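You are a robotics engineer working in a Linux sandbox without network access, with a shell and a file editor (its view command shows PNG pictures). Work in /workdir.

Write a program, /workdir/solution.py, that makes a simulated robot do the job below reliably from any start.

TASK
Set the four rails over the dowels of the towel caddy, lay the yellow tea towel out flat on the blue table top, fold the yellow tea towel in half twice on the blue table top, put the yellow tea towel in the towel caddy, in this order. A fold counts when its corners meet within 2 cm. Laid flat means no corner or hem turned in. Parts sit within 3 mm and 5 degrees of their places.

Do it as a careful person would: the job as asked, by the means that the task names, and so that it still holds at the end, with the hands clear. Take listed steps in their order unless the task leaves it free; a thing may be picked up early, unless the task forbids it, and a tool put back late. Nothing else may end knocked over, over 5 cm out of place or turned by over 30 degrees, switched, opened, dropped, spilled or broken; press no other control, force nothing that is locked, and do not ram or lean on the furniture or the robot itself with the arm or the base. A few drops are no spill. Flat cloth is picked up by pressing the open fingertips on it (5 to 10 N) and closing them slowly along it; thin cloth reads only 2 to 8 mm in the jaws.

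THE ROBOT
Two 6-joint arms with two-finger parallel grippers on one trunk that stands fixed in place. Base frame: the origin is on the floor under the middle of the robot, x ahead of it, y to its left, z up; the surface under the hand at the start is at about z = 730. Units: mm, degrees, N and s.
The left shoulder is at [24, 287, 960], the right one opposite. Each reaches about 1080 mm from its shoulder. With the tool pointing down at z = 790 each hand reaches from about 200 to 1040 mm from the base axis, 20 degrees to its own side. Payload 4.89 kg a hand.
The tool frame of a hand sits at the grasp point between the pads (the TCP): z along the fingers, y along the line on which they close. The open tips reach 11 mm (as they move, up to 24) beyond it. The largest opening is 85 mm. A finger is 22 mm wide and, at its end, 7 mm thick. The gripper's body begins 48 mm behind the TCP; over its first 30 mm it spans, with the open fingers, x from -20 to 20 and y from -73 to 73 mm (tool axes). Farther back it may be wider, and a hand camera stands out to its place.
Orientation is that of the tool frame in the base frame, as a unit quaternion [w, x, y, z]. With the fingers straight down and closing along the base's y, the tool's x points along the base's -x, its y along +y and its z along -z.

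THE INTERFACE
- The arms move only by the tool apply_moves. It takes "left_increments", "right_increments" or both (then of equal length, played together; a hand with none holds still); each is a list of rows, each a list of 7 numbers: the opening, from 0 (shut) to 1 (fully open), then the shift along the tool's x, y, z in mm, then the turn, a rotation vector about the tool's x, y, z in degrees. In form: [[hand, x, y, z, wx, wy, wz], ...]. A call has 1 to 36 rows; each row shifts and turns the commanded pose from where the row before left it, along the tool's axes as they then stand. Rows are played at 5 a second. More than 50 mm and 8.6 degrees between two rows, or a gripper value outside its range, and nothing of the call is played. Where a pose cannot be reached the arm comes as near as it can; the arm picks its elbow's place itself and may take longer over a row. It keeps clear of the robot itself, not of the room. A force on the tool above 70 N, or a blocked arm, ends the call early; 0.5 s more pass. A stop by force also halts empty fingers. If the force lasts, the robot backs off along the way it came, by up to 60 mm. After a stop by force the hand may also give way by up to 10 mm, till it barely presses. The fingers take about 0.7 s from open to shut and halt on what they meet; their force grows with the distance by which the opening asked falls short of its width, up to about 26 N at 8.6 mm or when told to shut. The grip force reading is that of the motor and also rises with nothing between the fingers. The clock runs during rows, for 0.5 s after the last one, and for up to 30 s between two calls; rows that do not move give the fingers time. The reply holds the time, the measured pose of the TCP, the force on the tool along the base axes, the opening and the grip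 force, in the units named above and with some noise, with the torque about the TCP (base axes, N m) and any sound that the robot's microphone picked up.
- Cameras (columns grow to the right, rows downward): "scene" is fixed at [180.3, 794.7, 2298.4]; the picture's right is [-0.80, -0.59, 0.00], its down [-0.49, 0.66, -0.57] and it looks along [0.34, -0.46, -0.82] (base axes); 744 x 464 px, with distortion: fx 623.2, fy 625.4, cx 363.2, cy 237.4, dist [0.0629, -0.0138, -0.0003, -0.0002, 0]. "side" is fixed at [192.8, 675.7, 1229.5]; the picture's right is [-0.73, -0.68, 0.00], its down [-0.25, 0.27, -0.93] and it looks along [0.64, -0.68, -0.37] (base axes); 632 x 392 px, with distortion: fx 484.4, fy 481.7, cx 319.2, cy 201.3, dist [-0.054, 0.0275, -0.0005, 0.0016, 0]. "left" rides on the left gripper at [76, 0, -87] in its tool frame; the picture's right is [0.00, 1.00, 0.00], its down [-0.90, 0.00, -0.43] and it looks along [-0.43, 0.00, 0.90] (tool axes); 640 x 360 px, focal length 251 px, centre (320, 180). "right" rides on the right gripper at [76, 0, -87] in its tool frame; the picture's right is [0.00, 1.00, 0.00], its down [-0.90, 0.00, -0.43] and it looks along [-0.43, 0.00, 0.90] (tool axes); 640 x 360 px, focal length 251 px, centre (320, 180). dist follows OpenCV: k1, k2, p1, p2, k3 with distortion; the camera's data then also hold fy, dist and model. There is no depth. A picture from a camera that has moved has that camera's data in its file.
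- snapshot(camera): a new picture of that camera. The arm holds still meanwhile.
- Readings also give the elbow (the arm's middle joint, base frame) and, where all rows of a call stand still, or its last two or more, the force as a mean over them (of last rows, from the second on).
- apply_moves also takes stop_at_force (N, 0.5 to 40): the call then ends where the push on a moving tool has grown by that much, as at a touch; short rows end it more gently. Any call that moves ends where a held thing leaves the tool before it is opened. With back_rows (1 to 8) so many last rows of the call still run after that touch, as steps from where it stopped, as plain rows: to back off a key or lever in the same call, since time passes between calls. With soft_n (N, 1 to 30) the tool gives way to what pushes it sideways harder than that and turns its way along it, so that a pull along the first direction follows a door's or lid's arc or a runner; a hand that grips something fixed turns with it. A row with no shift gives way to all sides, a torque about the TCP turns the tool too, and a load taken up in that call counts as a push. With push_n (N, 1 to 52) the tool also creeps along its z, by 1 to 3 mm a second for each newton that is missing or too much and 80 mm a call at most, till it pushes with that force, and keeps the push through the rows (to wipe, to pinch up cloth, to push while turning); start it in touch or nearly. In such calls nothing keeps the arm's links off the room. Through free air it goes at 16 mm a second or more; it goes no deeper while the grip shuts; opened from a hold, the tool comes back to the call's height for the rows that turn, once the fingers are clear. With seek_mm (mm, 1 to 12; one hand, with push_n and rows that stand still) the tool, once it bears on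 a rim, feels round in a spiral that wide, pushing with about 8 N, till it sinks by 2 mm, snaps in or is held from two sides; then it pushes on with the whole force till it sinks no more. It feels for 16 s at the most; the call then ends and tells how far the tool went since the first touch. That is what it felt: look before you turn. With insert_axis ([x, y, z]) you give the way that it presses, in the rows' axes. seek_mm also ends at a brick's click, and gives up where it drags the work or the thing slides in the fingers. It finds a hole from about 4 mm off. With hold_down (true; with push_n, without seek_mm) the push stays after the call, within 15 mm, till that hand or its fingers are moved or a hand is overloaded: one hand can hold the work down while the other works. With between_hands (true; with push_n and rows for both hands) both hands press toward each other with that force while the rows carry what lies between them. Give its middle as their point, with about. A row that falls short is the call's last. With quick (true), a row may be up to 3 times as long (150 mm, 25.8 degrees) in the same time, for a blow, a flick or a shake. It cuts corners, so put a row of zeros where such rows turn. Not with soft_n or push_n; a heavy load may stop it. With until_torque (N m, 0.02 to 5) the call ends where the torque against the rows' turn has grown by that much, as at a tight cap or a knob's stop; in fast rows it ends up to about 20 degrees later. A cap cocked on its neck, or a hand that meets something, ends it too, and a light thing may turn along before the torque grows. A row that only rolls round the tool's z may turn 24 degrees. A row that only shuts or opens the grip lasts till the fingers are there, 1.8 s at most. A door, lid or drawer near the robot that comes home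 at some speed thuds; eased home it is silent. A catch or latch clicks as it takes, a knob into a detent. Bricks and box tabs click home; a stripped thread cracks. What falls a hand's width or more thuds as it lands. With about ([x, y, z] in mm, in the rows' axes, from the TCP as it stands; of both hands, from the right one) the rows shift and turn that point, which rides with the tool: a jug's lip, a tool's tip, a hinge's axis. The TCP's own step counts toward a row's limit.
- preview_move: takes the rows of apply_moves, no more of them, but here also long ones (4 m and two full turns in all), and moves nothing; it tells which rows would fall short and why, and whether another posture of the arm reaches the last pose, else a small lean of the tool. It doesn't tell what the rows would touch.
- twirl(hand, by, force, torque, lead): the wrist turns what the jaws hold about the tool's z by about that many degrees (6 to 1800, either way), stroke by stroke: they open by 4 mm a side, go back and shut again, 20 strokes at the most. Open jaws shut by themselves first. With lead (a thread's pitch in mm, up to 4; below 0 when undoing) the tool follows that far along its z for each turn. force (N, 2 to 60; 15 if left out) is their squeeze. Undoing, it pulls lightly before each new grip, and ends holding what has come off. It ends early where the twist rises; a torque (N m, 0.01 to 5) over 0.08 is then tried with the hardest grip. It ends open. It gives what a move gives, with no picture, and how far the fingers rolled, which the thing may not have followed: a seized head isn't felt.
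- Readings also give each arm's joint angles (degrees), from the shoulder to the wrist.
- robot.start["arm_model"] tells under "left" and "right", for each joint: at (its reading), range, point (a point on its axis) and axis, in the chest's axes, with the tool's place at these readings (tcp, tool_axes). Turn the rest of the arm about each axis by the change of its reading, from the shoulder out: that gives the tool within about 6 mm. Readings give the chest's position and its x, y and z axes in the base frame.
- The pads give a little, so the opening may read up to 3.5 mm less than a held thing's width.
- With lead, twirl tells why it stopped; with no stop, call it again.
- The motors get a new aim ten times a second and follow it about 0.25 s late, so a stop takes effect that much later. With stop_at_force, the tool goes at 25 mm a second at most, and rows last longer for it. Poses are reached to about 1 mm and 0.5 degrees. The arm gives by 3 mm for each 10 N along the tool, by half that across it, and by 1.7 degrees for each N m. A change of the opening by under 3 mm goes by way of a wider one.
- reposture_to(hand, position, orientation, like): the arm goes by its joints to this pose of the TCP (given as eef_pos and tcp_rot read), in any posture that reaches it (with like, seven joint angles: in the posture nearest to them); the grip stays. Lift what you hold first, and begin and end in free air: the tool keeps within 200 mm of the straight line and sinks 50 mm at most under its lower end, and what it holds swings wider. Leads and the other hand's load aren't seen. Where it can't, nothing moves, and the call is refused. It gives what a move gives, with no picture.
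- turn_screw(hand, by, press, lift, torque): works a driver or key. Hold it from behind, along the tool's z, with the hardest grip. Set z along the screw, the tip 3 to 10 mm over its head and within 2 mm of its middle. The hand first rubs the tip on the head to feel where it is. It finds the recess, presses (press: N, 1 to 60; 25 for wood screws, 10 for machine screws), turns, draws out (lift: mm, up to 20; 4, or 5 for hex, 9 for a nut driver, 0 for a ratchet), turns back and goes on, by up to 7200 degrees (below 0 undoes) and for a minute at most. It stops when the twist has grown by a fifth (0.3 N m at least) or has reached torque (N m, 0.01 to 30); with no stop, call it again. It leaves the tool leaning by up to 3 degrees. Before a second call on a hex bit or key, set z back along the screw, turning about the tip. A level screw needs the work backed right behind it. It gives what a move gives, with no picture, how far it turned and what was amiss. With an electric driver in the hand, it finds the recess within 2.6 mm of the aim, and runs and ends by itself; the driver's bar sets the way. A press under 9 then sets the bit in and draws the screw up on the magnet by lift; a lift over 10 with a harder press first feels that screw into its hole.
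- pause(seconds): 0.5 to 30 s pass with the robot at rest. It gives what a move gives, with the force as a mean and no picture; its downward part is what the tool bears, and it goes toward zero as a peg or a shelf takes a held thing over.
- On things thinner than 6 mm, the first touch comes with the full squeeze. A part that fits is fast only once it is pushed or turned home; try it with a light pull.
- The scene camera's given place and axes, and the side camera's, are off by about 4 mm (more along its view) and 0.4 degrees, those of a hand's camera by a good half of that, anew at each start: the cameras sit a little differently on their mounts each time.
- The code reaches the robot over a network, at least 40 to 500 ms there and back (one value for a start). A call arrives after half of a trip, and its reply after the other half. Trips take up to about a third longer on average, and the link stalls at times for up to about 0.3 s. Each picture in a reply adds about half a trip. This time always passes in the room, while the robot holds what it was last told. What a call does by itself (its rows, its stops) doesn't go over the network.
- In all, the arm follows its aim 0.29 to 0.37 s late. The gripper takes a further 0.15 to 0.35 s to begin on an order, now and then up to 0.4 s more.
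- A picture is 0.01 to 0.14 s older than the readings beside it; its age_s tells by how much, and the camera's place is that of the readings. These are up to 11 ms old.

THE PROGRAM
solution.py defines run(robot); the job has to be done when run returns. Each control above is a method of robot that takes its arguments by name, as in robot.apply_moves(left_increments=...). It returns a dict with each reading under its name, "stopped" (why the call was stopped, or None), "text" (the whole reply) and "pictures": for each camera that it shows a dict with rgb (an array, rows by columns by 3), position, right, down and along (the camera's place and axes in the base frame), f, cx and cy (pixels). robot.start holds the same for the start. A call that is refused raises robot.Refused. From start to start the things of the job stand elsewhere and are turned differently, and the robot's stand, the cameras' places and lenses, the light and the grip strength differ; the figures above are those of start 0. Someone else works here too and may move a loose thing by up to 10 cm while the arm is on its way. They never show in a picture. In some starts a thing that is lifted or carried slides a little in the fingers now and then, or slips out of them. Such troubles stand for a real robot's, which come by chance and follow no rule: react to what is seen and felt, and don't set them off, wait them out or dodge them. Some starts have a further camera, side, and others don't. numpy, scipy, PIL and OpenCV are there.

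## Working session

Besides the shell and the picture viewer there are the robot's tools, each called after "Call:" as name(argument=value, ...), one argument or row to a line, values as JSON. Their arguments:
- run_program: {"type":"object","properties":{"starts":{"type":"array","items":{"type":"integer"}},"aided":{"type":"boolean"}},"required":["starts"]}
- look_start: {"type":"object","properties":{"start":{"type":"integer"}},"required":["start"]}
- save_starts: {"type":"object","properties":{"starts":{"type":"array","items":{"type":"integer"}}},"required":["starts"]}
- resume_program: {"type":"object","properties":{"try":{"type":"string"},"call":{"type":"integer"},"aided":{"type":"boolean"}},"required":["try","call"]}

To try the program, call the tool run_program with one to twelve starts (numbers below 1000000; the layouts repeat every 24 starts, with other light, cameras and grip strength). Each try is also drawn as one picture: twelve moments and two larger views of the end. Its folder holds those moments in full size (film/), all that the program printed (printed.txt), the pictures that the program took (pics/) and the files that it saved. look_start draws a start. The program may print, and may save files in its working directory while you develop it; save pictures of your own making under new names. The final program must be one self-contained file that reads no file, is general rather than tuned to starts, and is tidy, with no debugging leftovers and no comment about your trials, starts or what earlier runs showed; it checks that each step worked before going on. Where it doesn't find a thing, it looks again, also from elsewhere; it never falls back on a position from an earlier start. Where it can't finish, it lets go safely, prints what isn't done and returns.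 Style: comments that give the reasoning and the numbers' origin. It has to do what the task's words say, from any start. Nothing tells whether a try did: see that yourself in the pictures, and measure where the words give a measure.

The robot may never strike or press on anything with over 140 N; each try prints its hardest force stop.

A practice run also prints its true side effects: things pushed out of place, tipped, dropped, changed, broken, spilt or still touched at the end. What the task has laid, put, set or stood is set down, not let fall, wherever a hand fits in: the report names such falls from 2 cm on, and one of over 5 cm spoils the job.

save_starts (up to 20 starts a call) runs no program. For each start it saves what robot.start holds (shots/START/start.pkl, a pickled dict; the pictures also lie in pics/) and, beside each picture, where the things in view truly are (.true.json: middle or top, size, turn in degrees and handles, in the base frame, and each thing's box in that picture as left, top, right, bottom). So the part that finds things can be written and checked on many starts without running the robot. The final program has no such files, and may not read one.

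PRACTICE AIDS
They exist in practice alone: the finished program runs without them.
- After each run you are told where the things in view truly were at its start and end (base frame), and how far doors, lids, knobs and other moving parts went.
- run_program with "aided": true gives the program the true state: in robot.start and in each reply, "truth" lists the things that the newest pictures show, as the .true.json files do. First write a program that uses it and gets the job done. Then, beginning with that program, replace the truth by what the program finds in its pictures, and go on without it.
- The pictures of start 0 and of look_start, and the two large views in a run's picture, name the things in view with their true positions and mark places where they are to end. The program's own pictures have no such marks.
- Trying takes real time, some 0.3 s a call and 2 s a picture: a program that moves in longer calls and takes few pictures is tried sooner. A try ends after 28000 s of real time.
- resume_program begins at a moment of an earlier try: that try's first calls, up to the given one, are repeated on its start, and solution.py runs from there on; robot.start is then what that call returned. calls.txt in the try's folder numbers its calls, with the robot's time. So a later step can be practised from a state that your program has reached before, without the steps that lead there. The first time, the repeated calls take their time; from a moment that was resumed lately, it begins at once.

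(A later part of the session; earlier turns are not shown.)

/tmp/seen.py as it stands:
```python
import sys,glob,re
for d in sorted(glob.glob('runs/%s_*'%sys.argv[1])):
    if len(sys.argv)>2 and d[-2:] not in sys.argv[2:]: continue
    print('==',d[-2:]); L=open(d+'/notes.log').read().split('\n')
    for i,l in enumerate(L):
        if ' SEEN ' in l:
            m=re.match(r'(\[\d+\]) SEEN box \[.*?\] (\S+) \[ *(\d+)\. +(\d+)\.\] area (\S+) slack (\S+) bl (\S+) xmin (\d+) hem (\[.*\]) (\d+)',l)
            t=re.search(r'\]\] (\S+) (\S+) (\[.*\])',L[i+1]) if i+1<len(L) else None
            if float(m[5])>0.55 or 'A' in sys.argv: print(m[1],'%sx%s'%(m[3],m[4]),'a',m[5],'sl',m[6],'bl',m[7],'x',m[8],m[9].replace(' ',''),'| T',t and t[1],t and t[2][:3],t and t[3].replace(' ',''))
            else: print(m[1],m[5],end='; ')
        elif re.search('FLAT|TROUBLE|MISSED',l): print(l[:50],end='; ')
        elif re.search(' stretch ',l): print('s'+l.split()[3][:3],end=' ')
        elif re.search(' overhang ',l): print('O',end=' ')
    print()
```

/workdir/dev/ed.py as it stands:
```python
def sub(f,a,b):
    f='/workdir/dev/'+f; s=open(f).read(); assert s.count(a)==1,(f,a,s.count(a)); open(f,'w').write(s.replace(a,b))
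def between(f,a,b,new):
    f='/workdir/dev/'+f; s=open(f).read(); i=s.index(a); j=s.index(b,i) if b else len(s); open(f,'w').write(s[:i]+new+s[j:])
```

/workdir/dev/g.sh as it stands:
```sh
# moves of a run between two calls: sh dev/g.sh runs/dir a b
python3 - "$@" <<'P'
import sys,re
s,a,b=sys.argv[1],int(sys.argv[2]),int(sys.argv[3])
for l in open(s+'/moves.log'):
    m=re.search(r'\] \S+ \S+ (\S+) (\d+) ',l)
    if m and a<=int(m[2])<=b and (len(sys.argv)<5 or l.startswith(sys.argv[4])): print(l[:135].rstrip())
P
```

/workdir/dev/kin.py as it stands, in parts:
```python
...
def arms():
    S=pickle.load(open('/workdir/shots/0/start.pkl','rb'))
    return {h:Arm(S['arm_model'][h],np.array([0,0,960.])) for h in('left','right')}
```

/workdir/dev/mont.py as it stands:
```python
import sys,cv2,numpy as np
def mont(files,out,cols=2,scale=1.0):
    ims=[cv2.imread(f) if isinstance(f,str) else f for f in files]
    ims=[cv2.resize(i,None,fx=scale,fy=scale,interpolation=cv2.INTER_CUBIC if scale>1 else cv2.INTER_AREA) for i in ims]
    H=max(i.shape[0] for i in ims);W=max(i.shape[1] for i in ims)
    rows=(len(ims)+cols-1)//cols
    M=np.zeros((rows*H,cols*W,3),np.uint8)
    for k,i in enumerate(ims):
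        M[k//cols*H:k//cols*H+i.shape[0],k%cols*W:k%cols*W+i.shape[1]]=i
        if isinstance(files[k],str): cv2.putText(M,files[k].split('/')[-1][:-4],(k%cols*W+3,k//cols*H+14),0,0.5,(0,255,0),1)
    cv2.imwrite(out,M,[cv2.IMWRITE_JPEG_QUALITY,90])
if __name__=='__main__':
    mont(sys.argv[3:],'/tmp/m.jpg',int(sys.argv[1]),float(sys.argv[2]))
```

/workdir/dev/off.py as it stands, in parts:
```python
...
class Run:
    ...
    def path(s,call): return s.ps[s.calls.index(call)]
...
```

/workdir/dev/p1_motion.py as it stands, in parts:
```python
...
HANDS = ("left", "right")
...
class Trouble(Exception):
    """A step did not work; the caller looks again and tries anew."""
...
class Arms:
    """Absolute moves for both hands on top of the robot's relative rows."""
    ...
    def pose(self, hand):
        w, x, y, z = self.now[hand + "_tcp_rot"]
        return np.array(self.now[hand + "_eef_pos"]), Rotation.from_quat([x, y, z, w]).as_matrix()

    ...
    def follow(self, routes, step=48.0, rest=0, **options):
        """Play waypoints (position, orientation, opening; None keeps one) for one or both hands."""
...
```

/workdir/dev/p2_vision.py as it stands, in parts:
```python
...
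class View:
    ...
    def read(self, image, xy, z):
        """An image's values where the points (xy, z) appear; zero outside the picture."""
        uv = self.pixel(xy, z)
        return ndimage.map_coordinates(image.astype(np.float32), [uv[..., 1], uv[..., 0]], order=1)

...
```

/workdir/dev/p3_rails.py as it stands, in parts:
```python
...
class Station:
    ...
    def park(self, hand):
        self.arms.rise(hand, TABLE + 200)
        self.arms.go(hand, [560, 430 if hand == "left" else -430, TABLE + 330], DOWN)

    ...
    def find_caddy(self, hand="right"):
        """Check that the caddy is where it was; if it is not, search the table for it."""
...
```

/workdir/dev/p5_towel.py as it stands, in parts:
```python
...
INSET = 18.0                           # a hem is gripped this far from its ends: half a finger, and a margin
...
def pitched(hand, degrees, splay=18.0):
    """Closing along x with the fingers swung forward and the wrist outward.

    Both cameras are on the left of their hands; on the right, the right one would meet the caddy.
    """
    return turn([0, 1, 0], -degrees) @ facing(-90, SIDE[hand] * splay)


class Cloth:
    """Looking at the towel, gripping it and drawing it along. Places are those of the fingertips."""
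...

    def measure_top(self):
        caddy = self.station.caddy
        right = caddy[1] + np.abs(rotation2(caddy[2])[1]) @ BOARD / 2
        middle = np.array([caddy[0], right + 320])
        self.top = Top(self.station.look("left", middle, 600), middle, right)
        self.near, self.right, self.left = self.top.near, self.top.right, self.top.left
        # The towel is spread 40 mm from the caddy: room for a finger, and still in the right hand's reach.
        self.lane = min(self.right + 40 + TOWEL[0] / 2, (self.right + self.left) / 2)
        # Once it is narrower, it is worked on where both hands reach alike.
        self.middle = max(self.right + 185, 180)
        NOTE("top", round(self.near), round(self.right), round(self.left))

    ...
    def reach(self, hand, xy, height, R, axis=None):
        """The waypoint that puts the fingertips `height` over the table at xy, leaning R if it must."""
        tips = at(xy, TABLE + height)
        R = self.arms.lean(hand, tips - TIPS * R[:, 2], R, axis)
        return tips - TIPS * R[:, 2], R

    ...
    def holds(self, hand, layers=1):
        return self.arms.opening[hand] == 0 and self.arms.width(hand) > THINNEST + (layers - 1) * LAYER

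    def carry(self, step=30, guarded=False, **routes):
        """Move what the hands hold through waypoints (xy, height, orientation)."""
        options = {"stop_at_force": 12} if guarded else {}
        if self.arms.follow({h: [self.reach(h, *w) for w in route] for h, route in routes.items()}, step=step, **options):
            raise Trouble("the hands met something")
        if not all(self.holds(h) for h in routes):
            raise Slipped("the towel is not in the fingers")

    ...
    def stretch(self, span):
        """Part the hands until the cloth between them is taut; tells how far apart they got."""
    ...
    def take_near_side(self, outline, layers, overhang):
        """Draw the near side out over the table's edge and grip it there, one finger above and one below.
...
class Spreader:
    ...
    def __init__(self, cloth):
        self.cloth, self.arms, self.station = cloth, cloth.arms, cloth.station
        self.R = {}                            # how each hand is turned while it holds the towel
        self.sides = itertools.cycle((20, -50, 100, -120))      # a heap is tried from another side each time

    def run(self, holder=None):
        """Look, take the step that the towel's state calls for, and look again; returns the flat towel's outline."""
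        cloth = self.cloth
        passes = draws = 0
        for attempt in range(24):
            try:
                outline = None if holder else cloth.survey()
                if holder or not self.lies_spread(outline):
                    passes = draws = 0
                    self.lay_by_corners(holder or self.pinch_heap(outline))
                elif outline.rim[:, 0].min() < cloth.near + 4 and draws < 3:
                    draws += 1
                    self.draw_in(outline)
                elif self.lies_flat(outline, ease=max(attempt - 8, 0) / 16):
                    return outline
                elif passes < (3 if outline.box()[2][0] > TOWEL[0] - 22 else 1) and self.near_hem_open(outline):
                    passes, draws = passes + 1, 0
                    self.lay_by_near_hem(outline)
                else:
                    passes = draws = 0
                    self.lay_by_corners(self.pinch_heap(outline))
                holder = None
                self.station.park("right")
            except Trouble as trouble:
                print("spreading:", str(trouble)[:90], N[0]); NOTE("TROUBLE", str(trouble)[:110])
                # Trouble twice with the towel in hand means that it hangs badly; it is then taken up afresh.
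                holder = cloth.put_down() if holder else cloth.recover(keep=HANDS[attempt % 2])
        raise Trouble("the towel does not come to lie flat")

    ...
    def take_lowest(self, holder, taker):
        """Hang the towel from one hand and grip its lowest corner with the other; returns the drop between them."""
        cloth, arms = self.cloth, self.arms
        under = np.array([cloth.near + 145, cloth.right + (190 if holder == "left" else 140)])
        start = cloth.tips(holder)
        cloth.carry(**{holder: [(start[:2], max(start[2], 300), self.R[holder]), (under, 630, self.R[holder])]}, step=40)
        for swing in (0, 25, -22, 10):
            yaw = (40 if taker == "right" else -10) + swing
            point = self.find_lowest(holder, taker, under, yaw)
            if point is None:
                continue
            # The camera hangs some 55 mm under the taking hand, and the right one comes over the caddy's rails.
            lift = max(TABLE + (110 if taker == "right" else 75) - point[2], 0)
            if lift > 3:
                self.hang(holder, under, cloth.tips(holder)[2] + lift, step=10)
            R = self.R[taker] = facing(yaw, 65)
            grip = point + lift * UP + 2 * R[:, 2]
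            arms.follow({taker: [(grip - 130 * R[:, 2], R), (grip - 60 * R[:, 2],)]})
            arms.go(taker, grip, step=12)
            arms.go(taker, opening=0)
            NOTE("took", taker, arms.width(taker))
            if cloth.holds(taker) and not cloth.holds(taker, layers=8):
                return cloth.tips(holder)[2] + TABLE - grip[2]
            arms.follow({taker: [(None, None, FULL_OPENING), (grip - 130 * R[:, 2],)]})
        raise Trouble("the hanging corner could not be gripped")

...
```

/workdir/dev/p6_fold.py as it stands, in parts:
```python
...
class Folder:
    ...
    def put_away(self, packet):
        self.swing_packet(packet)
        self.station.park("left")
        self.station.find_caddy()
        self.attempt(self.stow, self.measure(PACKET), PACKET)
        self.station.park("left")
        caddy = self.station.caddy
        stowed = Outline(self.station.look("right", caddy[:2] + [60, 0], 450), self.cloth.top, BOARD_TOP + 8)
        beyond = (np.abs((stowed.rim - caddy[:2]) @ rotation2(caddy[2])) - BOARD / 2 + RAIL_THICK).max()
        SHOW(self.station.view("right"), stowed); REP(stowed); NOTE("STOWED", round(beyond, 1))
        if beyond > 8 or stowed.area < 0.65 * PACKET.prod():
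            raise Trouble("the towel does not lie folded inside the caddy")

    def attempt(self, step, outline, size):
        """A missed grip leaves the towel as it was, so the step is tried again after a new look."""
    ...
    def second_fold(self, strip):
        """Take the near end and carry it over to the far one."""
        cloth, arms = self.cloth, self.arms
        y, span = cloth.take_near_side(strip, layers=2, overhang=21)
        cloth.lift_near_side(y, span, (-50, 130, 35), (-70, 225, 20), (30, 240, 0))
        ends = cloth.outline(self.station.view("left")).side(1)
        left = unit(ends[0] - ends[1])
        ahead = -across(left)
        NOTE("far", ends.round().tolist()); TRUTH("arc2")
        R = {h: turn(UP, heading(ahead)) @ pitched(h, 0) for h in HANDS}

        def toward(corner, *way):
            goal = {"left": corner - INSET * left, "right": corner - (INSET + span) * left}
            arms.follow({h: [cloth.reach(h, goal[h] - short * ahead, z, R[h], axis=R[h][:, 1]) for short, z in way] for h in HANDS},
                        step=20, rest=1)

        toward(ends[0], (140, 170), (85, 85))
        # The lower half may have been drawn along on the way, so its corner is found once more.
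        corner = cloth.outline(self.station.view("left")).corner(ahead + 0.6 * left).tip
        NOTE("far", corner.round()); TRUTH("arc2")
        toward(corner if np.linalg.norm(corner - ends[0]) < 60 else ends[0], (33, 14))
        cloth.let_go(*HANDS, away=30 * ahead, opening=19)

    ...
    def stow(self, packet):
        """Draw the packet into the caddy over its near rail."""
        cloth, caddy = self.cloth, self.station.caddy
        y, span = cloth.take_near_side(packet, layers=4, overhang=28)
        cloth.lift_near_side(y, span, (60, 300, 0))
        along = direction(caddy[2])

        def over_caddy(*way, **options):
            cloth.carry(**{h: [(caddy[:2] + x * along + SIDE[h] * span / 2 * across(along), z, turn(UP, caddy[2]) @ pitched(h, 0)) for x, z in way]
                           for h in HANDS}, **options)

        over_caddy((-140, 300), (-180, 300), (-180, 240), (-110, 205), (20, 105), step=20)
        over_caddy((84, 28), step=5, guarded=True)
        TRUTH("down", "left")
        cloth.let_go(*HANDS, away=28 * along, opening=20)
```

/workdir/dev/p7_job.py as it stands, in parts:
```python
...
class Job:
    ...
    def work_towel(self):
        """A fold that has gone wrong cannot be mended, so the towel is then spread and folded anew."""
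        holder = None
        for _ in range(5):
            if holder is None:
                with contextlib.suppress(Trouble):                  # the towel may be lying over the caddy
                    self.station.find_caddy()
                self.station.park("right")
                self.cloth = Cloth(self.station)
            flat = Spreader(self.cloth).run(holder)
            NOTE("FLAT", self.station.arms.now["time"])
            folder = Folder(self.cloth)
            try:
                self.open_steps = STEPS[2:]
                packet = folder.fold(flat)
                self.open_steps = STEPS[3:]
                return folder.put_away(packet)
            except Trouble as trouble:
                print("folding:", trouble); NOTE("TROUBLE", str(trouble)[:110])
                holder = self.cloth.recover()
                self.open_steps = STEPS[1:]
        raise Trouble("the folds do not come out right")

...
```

```bash
cd /workdir && sh dev/g.sh runs/051_start50 263 272; sh dev/g.sh runs/051_start53 258 270;  sh dev/g.sh runs/051_start52 296 303; grep -n "\[26[0-9]\]" runs/051_start50/notes.log; ls runs/051_start50/film; sed -n 266,272p runs/051_start50/calls.txt | cut -c1-200
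```

```text
left 0.3 [561.5 354.1 751.7] [562.4, 354.8, 754.9] [1.7, -0.6, 6.4] 2.7 32.7 523.3 263
right 0.5 [561.5 195.3 751.7] [561.5, 193.7, 751.6] [-0.7, 0.3, 0.1] 2.2 32.8 523.3 263
left 0.4 [616.  354.1 992.8] [617.8, 354.5, 990.1] [1.0, 0.4, 0.8] 2.3 32.6 527.2 264
right 0.6 [616.  195.3 992.8] [616.7, 193.9, 992.4] [-0.1, -0.7, -0.3] 2.2 32.8 527.2 264
left 0.5 [792.1 357.9 837.8] [792.3, 357.3, 834.2] [0.0, 0.0, 0.7] 2.3 32.8 531.1 266
right 0.6 [793.5 195.6 836.4] [793.5, 195.3, 835.1] [0.0, -0.9, -0.4] 2.2 33.0 531.1 266
left 0.7 [842.6 356.9 766.8] [844.1, 354.8, 768.8] [-0.6, -0.9, 2.7] 2.7 32.7 533.4 269 stopped in row 6 (right hand): the force on the
right 2.8 [844.1 185.3 757.1] [844.0, 188.6, 773.0] [0.1, 1.2, -1.4] 2.2 32.7 533.4 269 stopped in row 6 (right hand): the force on the
left 0.0 [844.  373.7 836.6] [842.6, 373.4, 835.4] [0.1, -0.2, -0.9] 39.8 0.1 536.8 270
left 0.1 [844.  373.7 930. ] [842.4, 374.6, 928.8] [0.7, -0.6, -0.1] 39.8 0.0 538.0 271
left 0.0 [844.  373.7 930. ] [842.7, 374.8, 928.3] [0.4, 0.4, -0.3] 39.8 0.0 538.9 272
left 0.3 [591.4 352.9 774. ] [590.4, 351.0, 777.1] [0.9, -0.6, 0.1] 74.1 0.0 559.0 258
right 0.5 [591.4 201.1 774. ] [589.7, 200.9, 774.1] [-0.6, -0.1, 0.6] 75.0 0.0 559.0 258
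left 0.3 [560.5 355.9 751.7] [559.3, 354.4, 754.9] [0.9, -0.1, 1.6] 2.1 33.8 561.9 259
right 0.9 [560.5 198.  751.7] [559.4, 197.8, 752.7] [0.9, 0.7, 3.8] 2.5 34.4 561.9 259
left 0.2 [614.9 355.9 992.8] [614.8, 356.0, 992.3] [0.0, -0.1, 0.2] 2.1 33.3 565.9 260
right 0.6 [614.9 198.  992.8] [612.4, 196.1, 992.1] [0.5, -0.8, -0.7] 2.5 33.2 565.9 260
left 0.5 [793.  346.3 837.8] [792.5, 345.9, 836.1] [-0.1, 0.0, 0.6] 2.1 33.9 570.5 262
right 0.8 [799.9 185.1 836.4] [798.8, 183.9, 835.9] [0.9, 0.1, 0.0] 2.5 34.2 570.5 262
left 0.5 [844.9 348.5 766.8] [845.0, 347.2, 768.7] [1.0, -0.3, 2.6] 2.1 33.9 573.1 264
right 0.8 [852.2 178.1 757.1] [852.5, 180.7, 759.5] [-0.3, 1.3, 4.3] 2.5 34.0 573.1 264
left 0.1 [875.  348.5 878.7] [873.8, 348.8, 876.8] [0.1, -0.3, -0.5] 18.9 0.1 576.2 265
right 0.7 [880.1 180.2 866.2] [879.4, 178.8, 864.7] [1.3, 0.5, 0.3] 19.4 0.1 576.2 265
right 0.7 [880.1 180.2 930. ] [879.2, 178.8, 928.8] [0.8, 0.1, 0.2] 19.4 0.1 577.4 266
right 0.7 [ 560. -430. 1060.] [556.6, -434.4, 1051.7] [0.9, 0.0, -0.5] 19.4 0.0 581.3 267
left 0.2 [ 723.   387.5 1243. ] [722.4, 388.8, 1241.5] [0.5, -0.3, 0.2] 85.2 0.0 584.6 268
left 0.3 [760.4 268.6 784. ] [764.1, 268.2, 784.5] [0.6, -1.2, 0.2] 85.2 0.1 588.6 270
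left 0.3 [559.4 259.4 751.7] [560.0, 258.7, 752.1] [1.2, 0.4, 4.2] 3.3 22.8 669.1 296
right 0.1 [559.4  98.3 751.7] [559.6, 96.6, 753.6] [0.8, -0.9, 0.5] 2.2 22.3 669.1 296
left 0.2 [613.9 259.4 992.8] [613.9, 261.0, 990.2] [-0.8, 0.1, -0.5] 2.5 22.2 673.2 297
right 0.2 [613.9  98.3 992.8] [613.1, 98.0, 993.2] [-0.5, 0.4, 0.4] 2.2 22.6 673.2 297
left 0.2 [794.4 261.6 837.8] [794.8, 261.5, 835.7] [-0.5, -0.2, 0.3] 2.5 22.4 678.2 299
right 0.2 [794.4 100.5 837.8] [793.7, 99.8, 837.9] [-0.1, 0.0, 0.2] 2.2 23.2 678.2 299
left 0.3 [846.4 260.1 766.8] [844.7, 259.2, 766.1] [-0.7, 0.2, 3.4] 2.5 22.6 681.3 301
right 0.4 [846.4  99.  766.8] [847.6, 99.1, 766.6] [0.2, 0.6, -0.4] 2.2 22.8 681.3 301
left 0.3 [874.7 259.2 876.1] [874.6, 261.0, 875.4] [0.1, -0.6, -0.4] 19.8 0.0 684.5 302
right 0.3 [873.7  96.6 875.3] [873.6, 96.1, 874.1] [-0.2, -0.5, 0.4] 19.7 0.0 684.5 302
right 0.3 [873.7  96.6 930. ] [872.3, 97.5, 928.6] [0.2, 0.1, 0.5] 19.7 0.1 686.1 303
70:[263] overhang 2 6 [2.7, 2.2] [array([ 1.7, -0.6,  6.4]), array([-0.7,  0.3,  0.1])]
71:[265] far [[877.0, 369.0], [879.0, 195.0]]
72:[265] TRUE arc2 [[617,360,984],[868,368,731],[874,371,735],[618,364,977]] 0.28 984.0 [8, 356, 8, 352]
73:[267] far [876. 368.]
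74:[267] TRUE arc2 [[792,362,828],[868,368,731],[874,371,735],[792,367,821]] 0.26 828.0 [9, 123, 8, 119]
75:[269] TROUBLE stopped in row 6 (right hand): the force on the tool passed its limit at 73 N (the readings are from after the
00_0s.png
01_41s.png
02_92s.png
03_131s.png
04_232s.png
05_305s.png
06_442s.png
07_614s.png
08_757s.png
09_885s.png
10_1042s.png
11_1153s.png
266 531.1 s apply_moves
267 531.2 s snapshot
268 533.4 s apply_moves
269 534.9 s pause
270 536.8 s apply_moves
271 538.0 s apply_moves
272 538.9 s apply_moves
```

```bash
cd /workdir && cat > /tmp/t.py <<'E'
exec(open('/workdir/dev/off.py').read()); exec(open('/workdir/dev/p5_towel.py').read())
a=Arms.__new__(Arms); a.base={"left": np.array([60., 420, 960]), "right": np.array([60., -420, 960])}
c=Cloth.__new__(Cloth); c.arms=a
def ps(R): z=R[:,2]; return np.round(np.degrees([np.arcsin(z[0]),np.arcsin(z[1])]))
for x in (800,815,830,845,860,880):
  for y in (140,160,185,200):
    R=pitched('right',0)
    out=[]
    for z in (14,110):
      for ax in (R[:,1],None):
        p,Q=c.reach('right',(x,y),z,R,ax); out.append((ps(Q).tolist(),round(a.stretch('right',p,Q))))
    print(x,y,out)
E
python3 /tmp/t.py; grep -n "axis=R\[h\]" -r dev/old | head
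```

```text
800 140 [([-0.0, 18.0], 772), ([-0.0, 18.0], 772), ([-0.0, 18.0], 781), ([-0.0, 18.0], 781)]
800 160 [([-0.0, 18.0], 783), ([-0.0, 18.0], 783), ([-0.0, 18.0], 792), ([-0.0, 18.0], 792)]
800 185 [([-0.0, 21.0], 790), ([2.0, 20.0], 785), ([-0.0, 24.0], 790), ([2.0, 20.0], 792)]
800 200 [([-0.0, 24.0], 792), ([2.0, 20.0], 794), ([-0.0, 27.0], 791), ([4.0, 22.0], 788)]
815 140 [([-0.0, 18.0], 785), ([-0.0, 18.0], 785), ([-0.0, 18.0], 793), ([-0.0, 18.0], 793)]
815 160 [([-0.0, 21.0], 789), ([2.0, 20.0], 783), ([-0.0, 24.0], 789), ([2.0, 20.0], 791)]
815 185 [([-0.0, 27.0], 789), ([4.0, 22.0], 785), ([-0.0, 30.0], 788), ([4.0, 22.0], 792)]
815 200 [([-0.0, 30.0], 791), ([7.0, 24.0], 782), ([-0.0, 33.0], 789), ([7.0, 24.0], 788)]
830 140 [([-0.0, 21.0], 791), ([2.0, 20.0], 785), ([-0.0, 24.0], 791), ([2.0, 20.0], 793)]
830 160 [([-0.0, 27.0], 788), ([5.0, 22.0], 783), ([-0.0, 30.0], 787), ([5.0, 22.0], 790)]
830 185 [([-0.0, 33.0], 790), ([7.0, 24.0], 786), ([-0.0, 36.0], 787), ([9.0, 25.0], 779)]
830 200 [([-0.0, 39.0], 788), ([9.0, 25.0], 784), ([-0.0, 39.0], 789), ([9.0, 25.0], 788)]
845 140 [([-0.0, 27.0], 791), ([5.0, 21.0], 785), ([-0.0, 30.0], 791), ([5.0, 21.0], 792)]
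845 160 [([-0.0, 33.0], 790), ([7.0, 23.0], 785), ([-0.0, 36.0], 788), ([7.0, 23.0], 790)]
845 185 [([-0.0, 42.0], 789), ([9.0, 25.0], 788), ([-0.0, 42.0], 789), ([11.0, 27.0], 780)]
845 200 [([-0.0, 51.0], 789), ([11.0, 27.0], 786), ([-0.0, 48.0], 788), ([11.0, 27.0], 789)]
860 140 [([-0.0, 36.0], 789), ([7.0, 23.0], 787), ([-0.0, 39.0], 786), ([9.0, 25.0], 780)]
860 160 [([-0.0, 42.0], 790), ([9.0, 25.0], 786), ([-0.0, 42.0], 791), ([11.0, 27.0], 779)]
860 185 [([-0.0, 57.0], 793), ([13.0, 29.0], 780), ([-0.0, 54.0], 787), ([13.0, 29.0], 782)]
860 200 [([-0.0, 57.0], 801), ([15.0, 31.0], 780), ([-0.0, 60.0], 791), ([15.0, 31.0], 780)]
880 140 [([-0.0, 54.0], 790), ([11.0, 26.0], 782), ([-0.0, 51.0], 788), ([11.0, 26.0], 786)]
880 160 [([-0.0, 57.0], 799), ([14.0, 28.0], 783), ([-0.0, 63.0], 790), ([14.0, 28.0], 785)]
880 185 [([-0.0, 57.0], 811), ([17.0, 32.0], 780), ([-0.0, 63.0], 802), ([17.0, 32.0], 779)]
880 200 [([-0.0, 57.0], 818), ([19.0, 34.0], 782), ([-0.0, 60.0], 809), ([19.0, 34.0], 779)]
dev/old/p6_fold.py:97:            arms.follow({h: [cloth.reach(h, goal[h] - short * ahead, z, R[h], axis=R[h][:, 1]) for short, z in way] for h in HANDS},
```

```bash
cd /workdir && grep -A8 "STEP stow" runs/051_start49/notes.log | cut -c1-220; grep -A8 "STEP stow" runs/051_start53/notes.log | cut -c1-220;  grep -A8 "STEP stow" runs/051_start54/notes.log | cut -c1-220; grep -A8 "STEP stow" runs/051_start59/notes.log | cut -c1-220; grep byrails runs/051_start53/notes.log | tail -4; python3 - <<'E'
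exec(open('/workdir/dev/off.py').read())
ims=[]
for s,c in ((49,422),(53,301),(54,310),(52,338)):
    r=Run('runs/051_start%d'%s); ims.append(cv2.imread(r.path(c-1))[:260,170:470]); ims.append(cv2.imread('runs/051_start%d/o%04d.png'%(s,c))[170:430,330:630])
mont(ims,'/tmp/m.jpg',4,1.3)
E
```

```text
[402] STEP stow
[408] ends {'left': 309, 'right': 128}
[408] TRUE edge [[567,129,720],[562,139,735],[560,133,729],[560,125,728]] 0.26 747.0 [11, 19, 9, 8]
[412] overhang 4 6 [3.5, 4.0] [array([0.6, 0.3, 1.7]), array([ 0.9, -0.4,  5.3])]
[416] TRUE down [[880,-153,769],[883,-141,776],[882,-147,778],[881,-154,776]] 0.23 782.0 [7, 14, 6, 7]
[422] SEEN box [843. -66.] 87.9 [184. 162.] area 0.16 slack 10.3 bl 7.7 xmin 765 hem [168, 177, 161, 149] 1
[422] TRUE  [[912,-157,752],[918,-149,743],[918,-151,744],[915,-157,745]] 0.26 762.0 [8, 13, 2, 7]
[422] STOWED -13.3
[422] TROUBLE the towel does not lie folded inside the caddy
[281] STEP stow
[287] ends {'left': 337, 'right': 151}
[287] TRUE edge [[559,172,736],[573,152,735],[562,156,722],[572,162,738]] 0.26 760.0 [17, 24, 17, 20]
[291] overhang 4 6 [4.4, 3.6] [array([ 0.9, -0.2,  1.4]), array([0.1, 0.1, 4.1])]
[295] TRUE down [[894,-73,784],[895,-95,772],[893,-90,781],[895,-86,775]] 0.23 784.0 [16, 25, 10, 7]
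[301] SEEN box [878.   4.] 90.0 [214. 142.] area 0.13 slack 36.4 bl 8.5 xmin 807 hem [212, 204, 143, 98] 6
[301] TRUE  [[939,-77,744],[924,-99,743],[928,-96,747],[930,-92,743]] 0.26 767.0 [18, 27, 6, 6]
[301] STOWED 12.8
[301] TROUBLE the towel does not lie folded inside the caddy
[290] STEP stow
[296] ends {'left': 243, 'right': 57}
[296] TRUE edge [[569,56,730],[562,64,732],[564,64,734],[565,61,726]] 0.25 750.0 [8, 11, 3, 9]
[300] overhang 4 6 [3.6, 4.3] [array([-0.6,  0. ,  2.3]), array([ 3.3, -0.1, 10.4])]
[304] TRUE down [[866,-219,769],[867,-210,777],[867,-210,777],[864,-215,772]] 0.23 777.0 [5, 12, 0, 8]
[310] SEEN box [ 796. -136.] 4.2 [221. 183.] area 0.2 slack 29.1 bl 22.1 xmin 692 hem [169, 176, 207, 193] 1
[310] TRUE  [[908,-217,748],[916,-210,745],[916,-210,743],[910,-215,749]] 0.26 763.0 [3, 11, 2, 10]
[310] STOWED -0.1
[312] byrails [ 786.34567053 -125.40321409   -0.02785551]
[402] STEP stow
[408] ends {'left': 240, 'right': 54}
[408] TRUE edge [[564,55,714],[555,64,725],[557,64,723],[564,55,717]] 0.26 747.0 [3, 17, 3, 13]
[412] overhang 4 6 [4.2, 4.3] [array([0.8, 0.5, 1.5]), array([ 1.7, -0.3,  7.9])]
[416] TROUBLE the hands met something
[426] byrails [ 785.09659264 -224.09453766   -0.07620878]
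[430] top 582 -100 550
[432] SEEN box [ 776. -251.] 1.4 [222. 209.] area 0.23 slack 20.5 bl 9.8 xmin 665 hem [188, 191, 221, 204] 9
[432] TRUE  [[898,-322,751],[916,-313,743],[911,-312,745],[900,-319,751]] 0.26 763.0 [4, 22, 5, 14]
[103] byrails [785.30528404 -22.47543038   0.25579261]
[125] byrails [784.89205954 -23.11085124   0.25637702]
[277] byrails [809.98159732 -10.73136407   0.61511648]
[309] byrails [810.26213061 -10.82924059   0.82457433]
```

View /tmp/m.jpg

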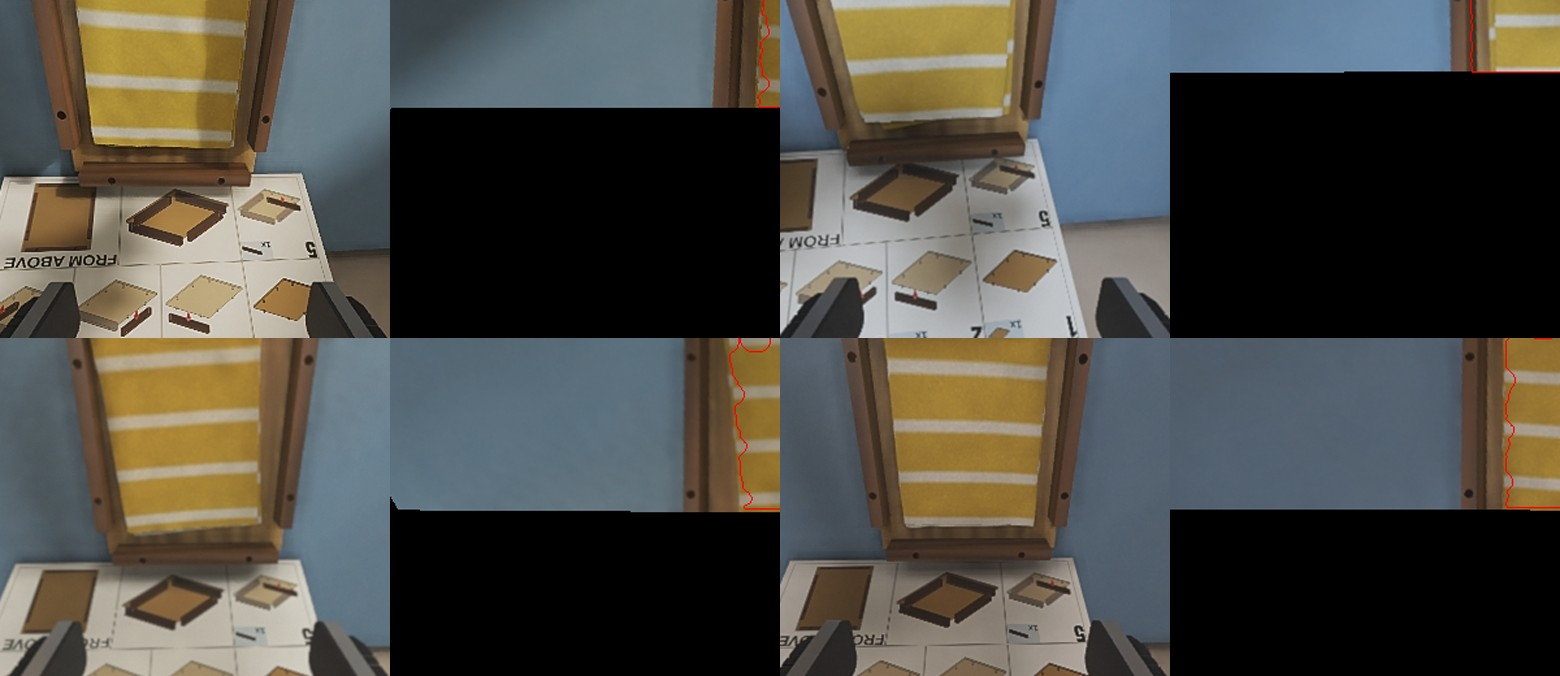

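```bash
cd /workdir && sh dev/g.sh runs/051_start59 412 420; for s in 49 52 53 54 55 57; do c=$(grep "TRUE down" runs/051_start$s/notes.log | tail -1| sed 's/\[\([0-9]*\)\].*/\1/'); sh dev/g.sh runs/051_start$s $((c-1)) $((c+1)); done; grep -n "^41[3-8] " runs/051_start59/calls.txt
```

```text
left 0.1 [557.6 229.5 751.7] [554.7, 231.4, 752.4] [0.8, 0.5, 1.5] 4.2 30.9 836.6 412
right 0.7 [557.6  64.7 751.7] [558.6, 68.3, 753.4] [1.7, -0.3, 7.9] 4.3 30.9 836.6 412
left 0.3 [ 642.1  229.5 1052.8] [643.4, 228.3, 1050.6] [0.2, 0.2, 0.4] 3.6 31.0 840.1 413
right 0.3 [ 642.1   64.7 1052.8] [639.1, 65.9, 1048.3] [1.0, 0.2, -1.1] 4.3 30.9 840.1 413
left 0.2 [ 804.5 -142.5  857.8] [805.1, -143.2, 856.7] [0.5, 0.0, -0.2] 3.6 30.6 849.0 415
right 0.2 [ 804.1 -307.3  857.8] [801.2, -307.7, 852.4] [-0.6, 0.0, -0.9] 4.3 30.9 849.0 415
left 0.5 [ 864.7 -140.   779.4] [864.5, -140.6, 781.5] [-1.1, 0.4, 0.4] 3.6 31.3 854.2 416 stopped in row 21 (right hand): the force on
right 0.5 [ 868.1 -307.5  780.8] [863.6, -305.1, 784.9] [-2.5, 0.9, 5.7] 4.7 30.2 854.2 416 stopped in row 21 (right hand): the force o
left 0.2 [ 855.5 -115.5  845.3] [853.1, -113.8, 842.7] [0.1, 0.7, 0.4] 40.5 0.1 856.1 417
left 0.2 [ 855.5 -115.5  930. ] [850.1, -113.6, 928.0] [-0.1, 0.0, 0.5] 40.5 0.1 857.3 418
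left 0.1 [ 855.5 -115.5  930. ] [850.2, -113.7, 928.2] [-1.1, -0.2, 0.1] 40.5 0.0 858.3 419
left 0.4 [ 560.  430. 1060.] [560.3, 432.0, 1056.8] [0.4, -1.0, -0.1] 40.5 0.1 862.0 420
left 0.4 [890.2  16.  780.8] [890.0, 15.4, 780.6] [1.0, 0.8, -0.7] 3.5 44.6 944.3 415
right 0.2 [ 883.8 -144.5  780.8] [881.9, -144.0, 778.3] [-1.5, 0.4, 3.6] 4.0 45.2 944.3 415
left 0.6 [914.9  16.4 890.1] [915.7, 17.1, 889.5] [0.4, 0.8, -0.1] 19.6 0.0 947.4 417
right 0.1 [ 911.8 -145.6  890.8] [910.3, -145.6, 886.7] [-0.2, -0.1, 0.1] 20.0 0.0 947.4 417
left 0.5 [868.3 -43.7 780.8] [867.9, -43.7, 780.3] [-1.6, -0.4, 3.4] 4.1 23.0 767.1 331
right 0.4 [ 867.9 -207.   780.8] [863.8, -207.3, 783.2] [-0.8, 0.1, 6.1] 4.9 22.7 767.1 331
left 0.1 [893.2 -42.1 890. ] [892.6, -41.3, 885.8] [-0.1, -0.4, -0.4] 20.3 0.0 772.1 333
right 0.3 [ 895.9 -207.1  890.8] [889.2, -208.7, 892.2] [-0.5, -1.0, 0.0] 19.7 0.0 772.1 333
left 0.5 [893.1  73.  780.8] [889.9, 71.0, 779.2] [-1.4, -0.6, 4.8] 3.7 34.0 653.7 294
right 0.3 [894.9 -92.6 780.8] [893.6, -90.5, 782.0] [-1.1, 0.8, 7.1] 3.9 34.0 653.7 294
left 0.6 [920.   73.7 890.6] [918.2, 70.8, 885.7] [-0.9, 0.3, 0.7] 19.6 0.0 658.2 296
right 0.4 [921.8 -92.7 890.7] [920.4, -89.9, 887.4] [0.2, -0.4, 0.2] 19.6 0.0 658.2 296
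left 0.3 [870.7 -43.7 780.8] [869.7, -43.8, 781.7] [-0.3, -0.9, 2.3] 4.0 36.4 615.9 303
right 1.0 [ 871.1 -208.5  780.8] [865.9, -210.5, 777.3] [-2.3, 1.2, 8.7] 4.4 37.1 615.9 303
left 0.4 [895.6 -41.9 890. ] [893.1, -41.9, 887.2] [-0.1, -0.1, -0.2] 20.2 0.0 619.9 305
right 0.6 [ 899.1 -208.5  890.8] [897.4, -209.9, 883.0] [0.6, -0.3, -0.2] 20.5 0.0 619.9 305
left 0.4 [870.7 -43.1 780.8] [871.1, -43.2, 779.4] [-0.8, 0.0, 0.4] 3.4 37.6 832.0 405
right 0.6 [ 870.7 -210.2  780.8] [869.8, -207.6, 780.1] [-0.2, -0.7, 7.5] 4.5 38.3 832.0 405
left 0.4 [895.6 -41.4 890. ] [893.5, -41.4, 888.8] [-0.4, -0.2, 0.0] 19.6 0.1 836.6 407
right 0.6 [ 898.7 -210.2  890.8] [898.3, -209.6, 887.2] [0.1, 1.0, -0.6] 20.4 0.2 836.6 407
left 0.4 [868.9 -46.8 780.8] [868.2, -47.5, 780.8] [-0.1, -1.0, 2.6] 4.4 26.9 597.2 282
right 0.8 [ 868.7 -204.1  780.8] [863.8, -207.1, 780.2] [-1.4, 0.9, 3.3] 4.2 26.8 597.2 282
left 0.3 [893.8 -45.1 890. ] [892.8, -45.1, 887.5] [0.7, 0.8, -0.2] 20.2 0.1 600.2 284
right 0.8 [ 896.7 -204.1  890.8] [893.3, -208.9, 888.7] [0.2, -0.2, -0.3] 20.0 0.0 600.2 284
413:413 840.1 s apply_moves
414:414 848.0 s apply_moves
415:415 849.0 s apply_moves
416:416 854.2 s apply_moves
417:417 856.1 s apply_moves
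418:418 857.3 s apply_moves
```

```bash
cd /workdir && python3 - <<'E'
import sys; sys.path.insert(0,'dev')
from ed import *
sub('p6_fold.py','''        def toward(corner, *way):
            goal = {"left": corner - INSET * left, "right": corner - (INSET + span) * left}
            arms.follow({h: [cloth.reach(h, goal[h] - short * ahead, z, R[h], axis=R[h][:, 1]) for short, z in way] for h in HANDS},
                        step=20, rest=1)
''','''        def toward(corner, *way, **options):
            goal = {"left": corner - INSET * left, "right": corner - (INSET + span) * left}
            # A hand that must lean forward to reach has one finger lower, and stays higher by as much.
            more = {h: 15 * abs(cloth.reach(h, goal[h], 0, R[h])[1][2, 1]) for h in HANDS}
            cloth.carry(**{h: [(goal[h] - short * ahead, z + more[h], R[h]) for short, z in way] for h in HANDS}, rest=1, **options)
''')
sub('p6_fold.py','toward(ends[0], (140, 170), (85, 85))','toward(ends[0], (140, 170), (85, 85), step=20)')
sub('p6_fold.py','ends[0], (33, 14))','ends[0], (33, 14), step=10, stop_at_force=15)')
sub('p6_fold.py','cloth, arms = self.cloth, self.arms\n        y, span = cloth.take_near_side(strip','cloth = self.cloth\n        y, span = cloth.take_near_side(strip')
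sub('p6_fold.py','self.cloth, self.arms, self.station = cloth, cloth.arms, cloth.station','self.cloth, self.station = cloth, cloth.station')
sub('p6_fold.py','step=5, guarded=True)','step=5, stop_at_force=15)')
sub('p6_fold.py','caddy[:2] + [60, 0], 450)','caddy[:2], 470)')
sub('p6_fold.py','''        self.station.find_caddy()
        self.attempt(self.stow''','''        self.station.find_caddy()
        self.cloth.measure_top()
        self.attempt(self.stow''')
sub('p5_towel.py','''    def measure_top(self):
        caddy = self.station.caddy
''','''    def measure_top(self):
        self.station.park("right")
        caddy = self.station.caddy
''')
sub('p7_job.py','''                self.station.park("right")
                self.cloth = Cloth''','''                self.cloth = Cloth''')
between('p5_towel.py','    def carry(self','        if not all(self.holds(h) for h in routes):','''    def carry(self, step=30, left=None, right=None, **options):
        """Move what the hands hold through waypoints (xy, height, orientation)."""
        routes = {h: [self.reach(h, *w) for w in route] for h, route in zip(HANDS, (left, right)) if route}
        stopped = self.arms.follow(routes, step=step, **options)
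        # A stop just short of the goal is only the cloth bunching up under the fingers.
        if stopped and any(np.linalg.norm(self.arms.pose(h)[0] - routes[h][-1][0]) > 12 for h in routes):
            raise Trouble("the hands met something")
''')
E
cat dev/ed.py; grep -n "def carry" -A12 dev/p5_towel.py; grep -n "guarded\|Cloth(" dev/p*.py dev/xlib.py; cat dev/ex2[0-3].py | head -60
```

```text
def sub(f,a,b):
    f='/workdir/dev/'+f; s=open(f).read(); assert s.count(a)==1,(f,a,s.count(a)); open(f,'w').write(s.replace(a,b))
def between(f,a,b,new):
    f='/workdir/dev/'+f; s=open(f).read(); i=s.index(a); j=s.index(b,i) if b else len(s); open(f,'w').write(s[:i]+new+s[j:])
78:    def carry(self, step=30, left=None, right=None, **options):
79-        """Move what the hands hold through waypoints (xy, height, orientation)."""
80-        routes = {h: [self.reach(h, *w) for w in route] for h, route in zip(HANDS, (left, right)) if route}
81-        stopped = self.arms.follow(routes, step=step, **options)
82-        # A stop just short of the goal is only the cloth bunching up under the fingers.
83-        if stopped and any(np.linalg.norm(self.arms.pose(h)[0] - routes[h][-1][0]) > 12 for h in routes):
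84-            raise Trouble("the hands met something")
85-        if not all(self.holds(h) for h in routes):
86-            raise Slipped("the towel is not in the fingers")
87-
88-    def abreast(self, y, span, R, *way, step=25):
89-        """Carry with the hands side by side through (distance behind the table's edge, height)."""
90-        self.carry(**{h: [((self.near + x, y + SIDE[h] * span / 2), z, R[h]) for x, z in way] for h in HANDS}, step=step)
dev/p7_job.py:34:                self.cloth = Cloth(self.station)
class Fake: pass
def main(robot):
    st=Station(robot); ST[0]=st; a=st.arms
    c=Cloth.__new__(Cloth); c.station,c.arms=st,a
    kinds={'a':(20,10,90,40),'b':(22,30,90,45),'c':(15.5,15.5,45,45),'d':(28,28,45,45),'e':(25,25,135,45),'f':(30,22,0,45),'g':(22,22,45,50),'h':(22,22,90,50)}
    order='abcdefghbcdefghacdefghab'
    for n,k in enumerate(order):
        a.go('left',[720,300,1200],DOWN,85); C=tw(a,'left')[:,:2]
        i=n%4; j=i^1; m=3-i
        u=unit(C[j]-C[i]); v=unit(C[m]-C[i]); s,t,ang,w=kinds[k]
        close=np.cos(np.radians(ang))*u+np.sin(np.radians(ang))*v
        P=C[i]+s*u+t*v; yaw=wrap(heading(close)+90+20,180)-20
        try: c.pinch('left',P,yaw,w)
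        except Slipped: pass
        w1=a.width('left'); p=a.aim['left'][0]
        a.go('left',p+at(20*(u+v),70),step=20); w2=a.width('left')
        D=tw(a,'left'); tips=c.tips('left')+TABLE*UP
        NOTE('TRIAL',k,i,round(yaw),w1,w2,'corner-tips',(D[i]-tips).round())
        a.go('left',p+at(-4*(u+v),0),step=20); c.let_go('left')
        a.go('left',[720,300,1200],DOWN,85); D=tw(a,'left')[:,:2]
        NOTE('   after',(D[i]-C[i]).round(),round(np.linalg.norm(D[i]-D[i^2])))
def rep(c,tag,o=None):
    o=o or c.survey(); TRUTH(tag); m,ang,size=o.box(); NOTE(tag,'box',m.round(),round(ang,1),size.round(),'fill',round(o.area/size.prod(),3)); return o
def main(robot):
    st=begin(robot); c=Cloth(st); f=Folder(c); NOTE('near',c.near)
    o=rep(c,'fold1')
    f.swing_strip(o); o=rep(c,'strip')
    f.second_fold(o); o=rep(c,'fold2')
    f.swing_packet(o); o=rep(c,'swung')
    f.stow(o); st.park('left')
    v=st.look('right',st.caddy[:2],450); o=Outline(v,c.top,BOARD_TOP+6); SHOW(v,o); rep(c,'caddy',o)
def main(robot):
    a=Arms(robot)
    a.follow({'left':[([600,430,950],facing(-90))],'right':[([600,-300,950],facing(-90))]})
    h='right'
    for y in (-50,0,50,100,150,200,250):
        out=[]
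        for splay in (0,10,18):
            R=turn([0,1,0],-50)@facing(-90,-splay)
            p=np.array([590,y,735])
            rows,_=a.rows({h:[(p+[-40,0,100],R),(p+[-40,0,-10],),(p,),(p+[-100,0,240],turn([0,1,0],-20)@facing(-90,-splay))]},48)
            t=robot.preview_move(**{h+'_increments':rows[h]})['text']
            out.append(t[:60].replace('\n',' '))
        NOTE(h,y,' | '.join(out))
    R=turn([0,1,0],-50)@facing(-90,-18)
    a.go(h,[540,215,850],R); NOTE(a.now['right_joint angles'])
    a.go('left',[540,365,850],pitched('left',50,18)); NOTE(a.now['left_joint angles'])
def main(robot):
    LIMIT[0]=520
    st=begin(robot); c=Cloth(st); sp=Spreader(c)
    o=sp.run(); NOTE('FLAT',st.arms.now['time'])
    Folder(c).run(o); st.park('left')
    v=st.look('right',st.caddy[:2],450); o=Outline(v,c.top,BOARD_TOP+6); SHOW(v,o); REP(o); NOTE('DONE',st.arms.now['time'])
```

```bash
cd /workdir && python3 /tmp/seen.py 051 58 | cut -c1-200; grep -E "flap|stretch|pinch|took|TROUBLE|overhang" runs/051_start58/notes.log | cut -c1-110 | tr '\n' '|'; echo; sed -n '/STEP second_fold/,/TROUBLE/p' runs/051_start60/notes.log | head -12 | cut -c1-200; grep -B8 "STEP second_fold" runs/051_start60/notes.log | head -9 | cut -c1-200
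```

```text
== 58
[124] 0.21; s527 s433 [198] 497x307 a 0.81 sl 28.2 bl 10.3 x 581 [471,489,293,277] | T 0.83 754 [226,450,256,494]
[207] 495x305 a 0.79 sl 26.6 bl 7.7 x 656 [470,491,296,278] | T 0.82 754 [226,449,252,494]
O [226] 499x315 a 0.83 sl 25.0 bl 12.4 x 575 [476,482,294,314] | T 0.88 738 [331,491,307,487]
[235] 498x359 a 0.98 sl 13.8 bl 9.1 x 602 [468,491,345,356] | T 1.0 738 [355,493,351,490]
O [254] 502x313 a 0.82 sl 24.9 bl 9.2 x 575 [473,494,300,290] | T 0.87 736 [300,490,322,495]
[263] 502x359 a 0.98 sl 20.7 bl 9.6 x 604 [476,488,349,353] | T 0.99 736 [353,494,355,494]
O [282] 498x302 a 0.8 sl 15.0 bl 9.5 x 575 [477,480,294,288] | T 0.87 738 [305,495,305,490]
[291] 495x358 a 0.97 sl 10.3 bl 5.3 x 602 [474,486,348,354] | T 1.0 737 [356,492,356,494]
s559 [341] TROUBLE stopped in row 9 (right hand): the h; s555 s437 [413] 497x318 a 0.84 sl 18.1 bl 12.9 x 569 [491,482,309,297] | T 0.89 750 [287,479,292,495]
[422] 496x322 a 0.87 sl 11.3 bl 6.4 x 635 [480,488,312,315] | T 0.91 750 [286,482,290,495]
O [441] 500x301 a 0.8 sl 15.6 bl 8.9 x 574 [486,494,282,291] | T 0.87 737 [296,490,295,492]
[450] 496x356 a 0.97 sl 12.5 bl 6.1 x 604 [477,488,347,353] | T 0.99 735 [355,494,351,492]
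[450] FLAT 1024.3; [467] 0.5; [476] 0.48; O 
[129] pinch left [787. 349.] -49 1.8|[141] took right 1.5|[173] took left 2.3|[176] stretch 600 527.0 [ 1.8 -2.  -0.6] [ 0.2  2.2 -0.3] [2.5, 2.3]|[182] flap slant -0.71 left [721. 537.] 442 -23|[182] TRUE flaps [[880,123,766],[718,539,732],[924,621,731],[670,234,731]] 0.5 827.0 [240, 448, 222, 463]|[187] pinch left [750. 524.] -113 2.6|[190] stretch 500 433.0 [-0.5  0.   1.5] [ 0.5  0.2 -1.2] [2.6, 1.6]|[218] overhang 1 6 [2.1, 2.1] [array([ 0.3,  0. , -0.1]), array([0. , 0.5, 2.6])]|[246] overhang 1 6 [2.1, 1.9] [array([0.4, 0.5, 0.7]), array([ 0.6,  0.3, -0.3])]|[274] overhang 1 6 [2.0, 1.6] [array([ 0.3,  0.3, -0.2]), array([0.5, 0.3, 0.4])]|[296] pinch left [643. 607.] 32 2.1|[305] took right 1.4|[318] took left 2.1|[321] stretch 600 559.0 [ 0.2 -2.6 -0.2] [-1.   3.  -0.2] [2.1, 1.4]|[327] flap slant 1.0 right [661. 312.] 420 3|[327] TRUE flaps [[661,313,733],[873,626,737],[660,501,731],[868,108,805]] 0.54 826.0 [300, 378, 247, 451]|[332] pinch left [910. 608.] -90 3.4|[338] pinch right [693. 313.] -87 2.0|[341] TROUBLE stopped in row 9 (right hand): the held thing left the tool; the commanded pose is now the measu|[357] took right 0.2|[369] took right 2.1|[382] took left 1.9|[385] stretch 600 555.0 [-0.1 -2.1 -0.4] [0.5 0.5 0.5] [1.9, 2.1]|[391] flap slant 0.98 right [686. 300.] 448 6|[391] TRUE flaps [[686,301,731],[927,690,755],[636,525,732],[855,138,786]] 0.56 803.0 [241, 458, 335, 448]|[396] pinch left [912. 645.] -90 2.8|[402] pinch right [718. 303.] -84 2.5|[405] stretch 500 437.0 [ 0.   0.  -1.2] [ 0.9  0.3 -0.6] [2.8, 1.4]|[433] overhang 1 6 [1.8, 2.1] [array([0.7, 0.4, 0.3]), array([ 0.8,  0.5, -0.5])]|[455] pinch left [787. 613.] -91 2.8|[460] pinch right [782. 158.] -91 3.1|[486] overhang 2 6 [2.9, 2.8] [array([-0.4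,  1.2,  1.8]), array([-0.7,  0.4, -0.1])]|
[247] STEP second_fold
[253] ends {'left': 367, 'right': 192}
[253] TRUE edge [[567,367,723],[1048,361,736],[1059,359,731],[568,359,723]] 0.49 747.0 [8, 481, 12, 491]
[257] overhang 2 6 [2.3, 3.7] [array([ 1. , -0.1,  3.2]), array([ 0.4, -0.7,  3.5])]
[259] far [[864.0, 366.0], [876.0, 192.0]]
[259] TRUE arc2 [[615,366,963],[854,368,736],[866,367,731],[618,179,856]] 0.29 990.0 [215, 330, 13, 335]
[261] far [864. 367.]
[261] TRUE arc2 [[780,357,807],[854,368,736],[866,367,731],[739,166,731]] 0.26 834.0 [210, 103, 13, 238]
[267] SEEN box [753. 267.] 180.0 [246. 199.] area 0.26 slack 17.3 bl 6.4 xmin 630 hem [176, 177, 237, 245] 2
[267] TRUE  [[867,359,744],[858,367,736],[869,366,731],[741,169,731]] 0.26 754.0 [228, 14, 12, 235]
[267] TROUBLE the towel's corners do not meet
[476] STEP second_fold
[221] FLAT 414.5
[221] STEP first_fold
[226] pinch left [785. 617.] -91 2.6
[231] pinch right [780. 160.] -91 2.4
[238] SEEN box [700. 386.] 90.5 [500. 188.] area 0.5 slack 15.5 bl 6.8 xmin 607 hem [492, 497, 173, 180] 10
[238] TRUE  [[615,139,733],[617,626,735],[619,637,731],[623,140,731]] 0.51 745.0 [8, 487, 12, 497]
[247] SEEN box [847. 286.] 1.8 [500. 185.] area 0.5 slack 14.9 bl 7.3 xmin 595 hem [168, 176, 492, 491] 4
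[247] TRUE  [[597,368,733],[1078,377,735],[1089,375,731],[599,360,731]] 0.5 750.0 [8, 481, 12, 490]
[247] STEP second_fold
```

```bash
cd /workdir && python3 - <<'E'
exec(open('/workdir/dev/off.py').read())
ims=[]
r=Run('runs/051_start58')
for c in (235,263,291,450):
    ims.append(cv2.imread('runs/051_start58/o%04d.png'%c)[80:430,110:610])
mont(ims,'/tmp/m.jpg',2,1.4)
E
cat /tmp/seen.py
```

```text
import sys,glob,re
for d in sorted(glob.glob('runs/%s_*'%sys.argv[1])):
    if len(sys.argv)>2 and d[-2:] not in sys.argv[2:]: continue
    print('==',d[-2:]); L=open(d+'/notes.log').read().split('\n')
    for i,l in enumerate(L):
        if ' SEEN ' in l:
            m=re.match(r'(\[\d+\]) SEEN box \[.*?\] (\S+) \[ *(\d+)\. +(\d+)\.\] area (\S+) slack (\S+) bl (\S+) xmin (\d+) hem (\[.*\]) (\d+)',l)
            t=re.search(r'\]\] (\S+) (\S+) (\[.*\])',L[i+1]) if i+1<len(L) else None
            if float(m[5])>0.55 or 'A' in sys.argv: print(m[1],'%sx%s'%(m[3],m[4]),'a',m[5],'sl',m[6],'bl',m[7],'x',m[8],m[9].replace(' ',''),'| T',t and t[1],t and t[2][:3],t and t[3].replace(' ',''))
            else: print(m[1],m[5],end='; ')
        elif re.search('FLAT|TROUBLE|MISSED',l): print(l[:50],end='; ')
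        elif re.search(' stretch ',l): print('s'+l.split()[3][:3],end=' ')
        elif re.search(' overhang ',l): print('O',end=' ')
    print()
```

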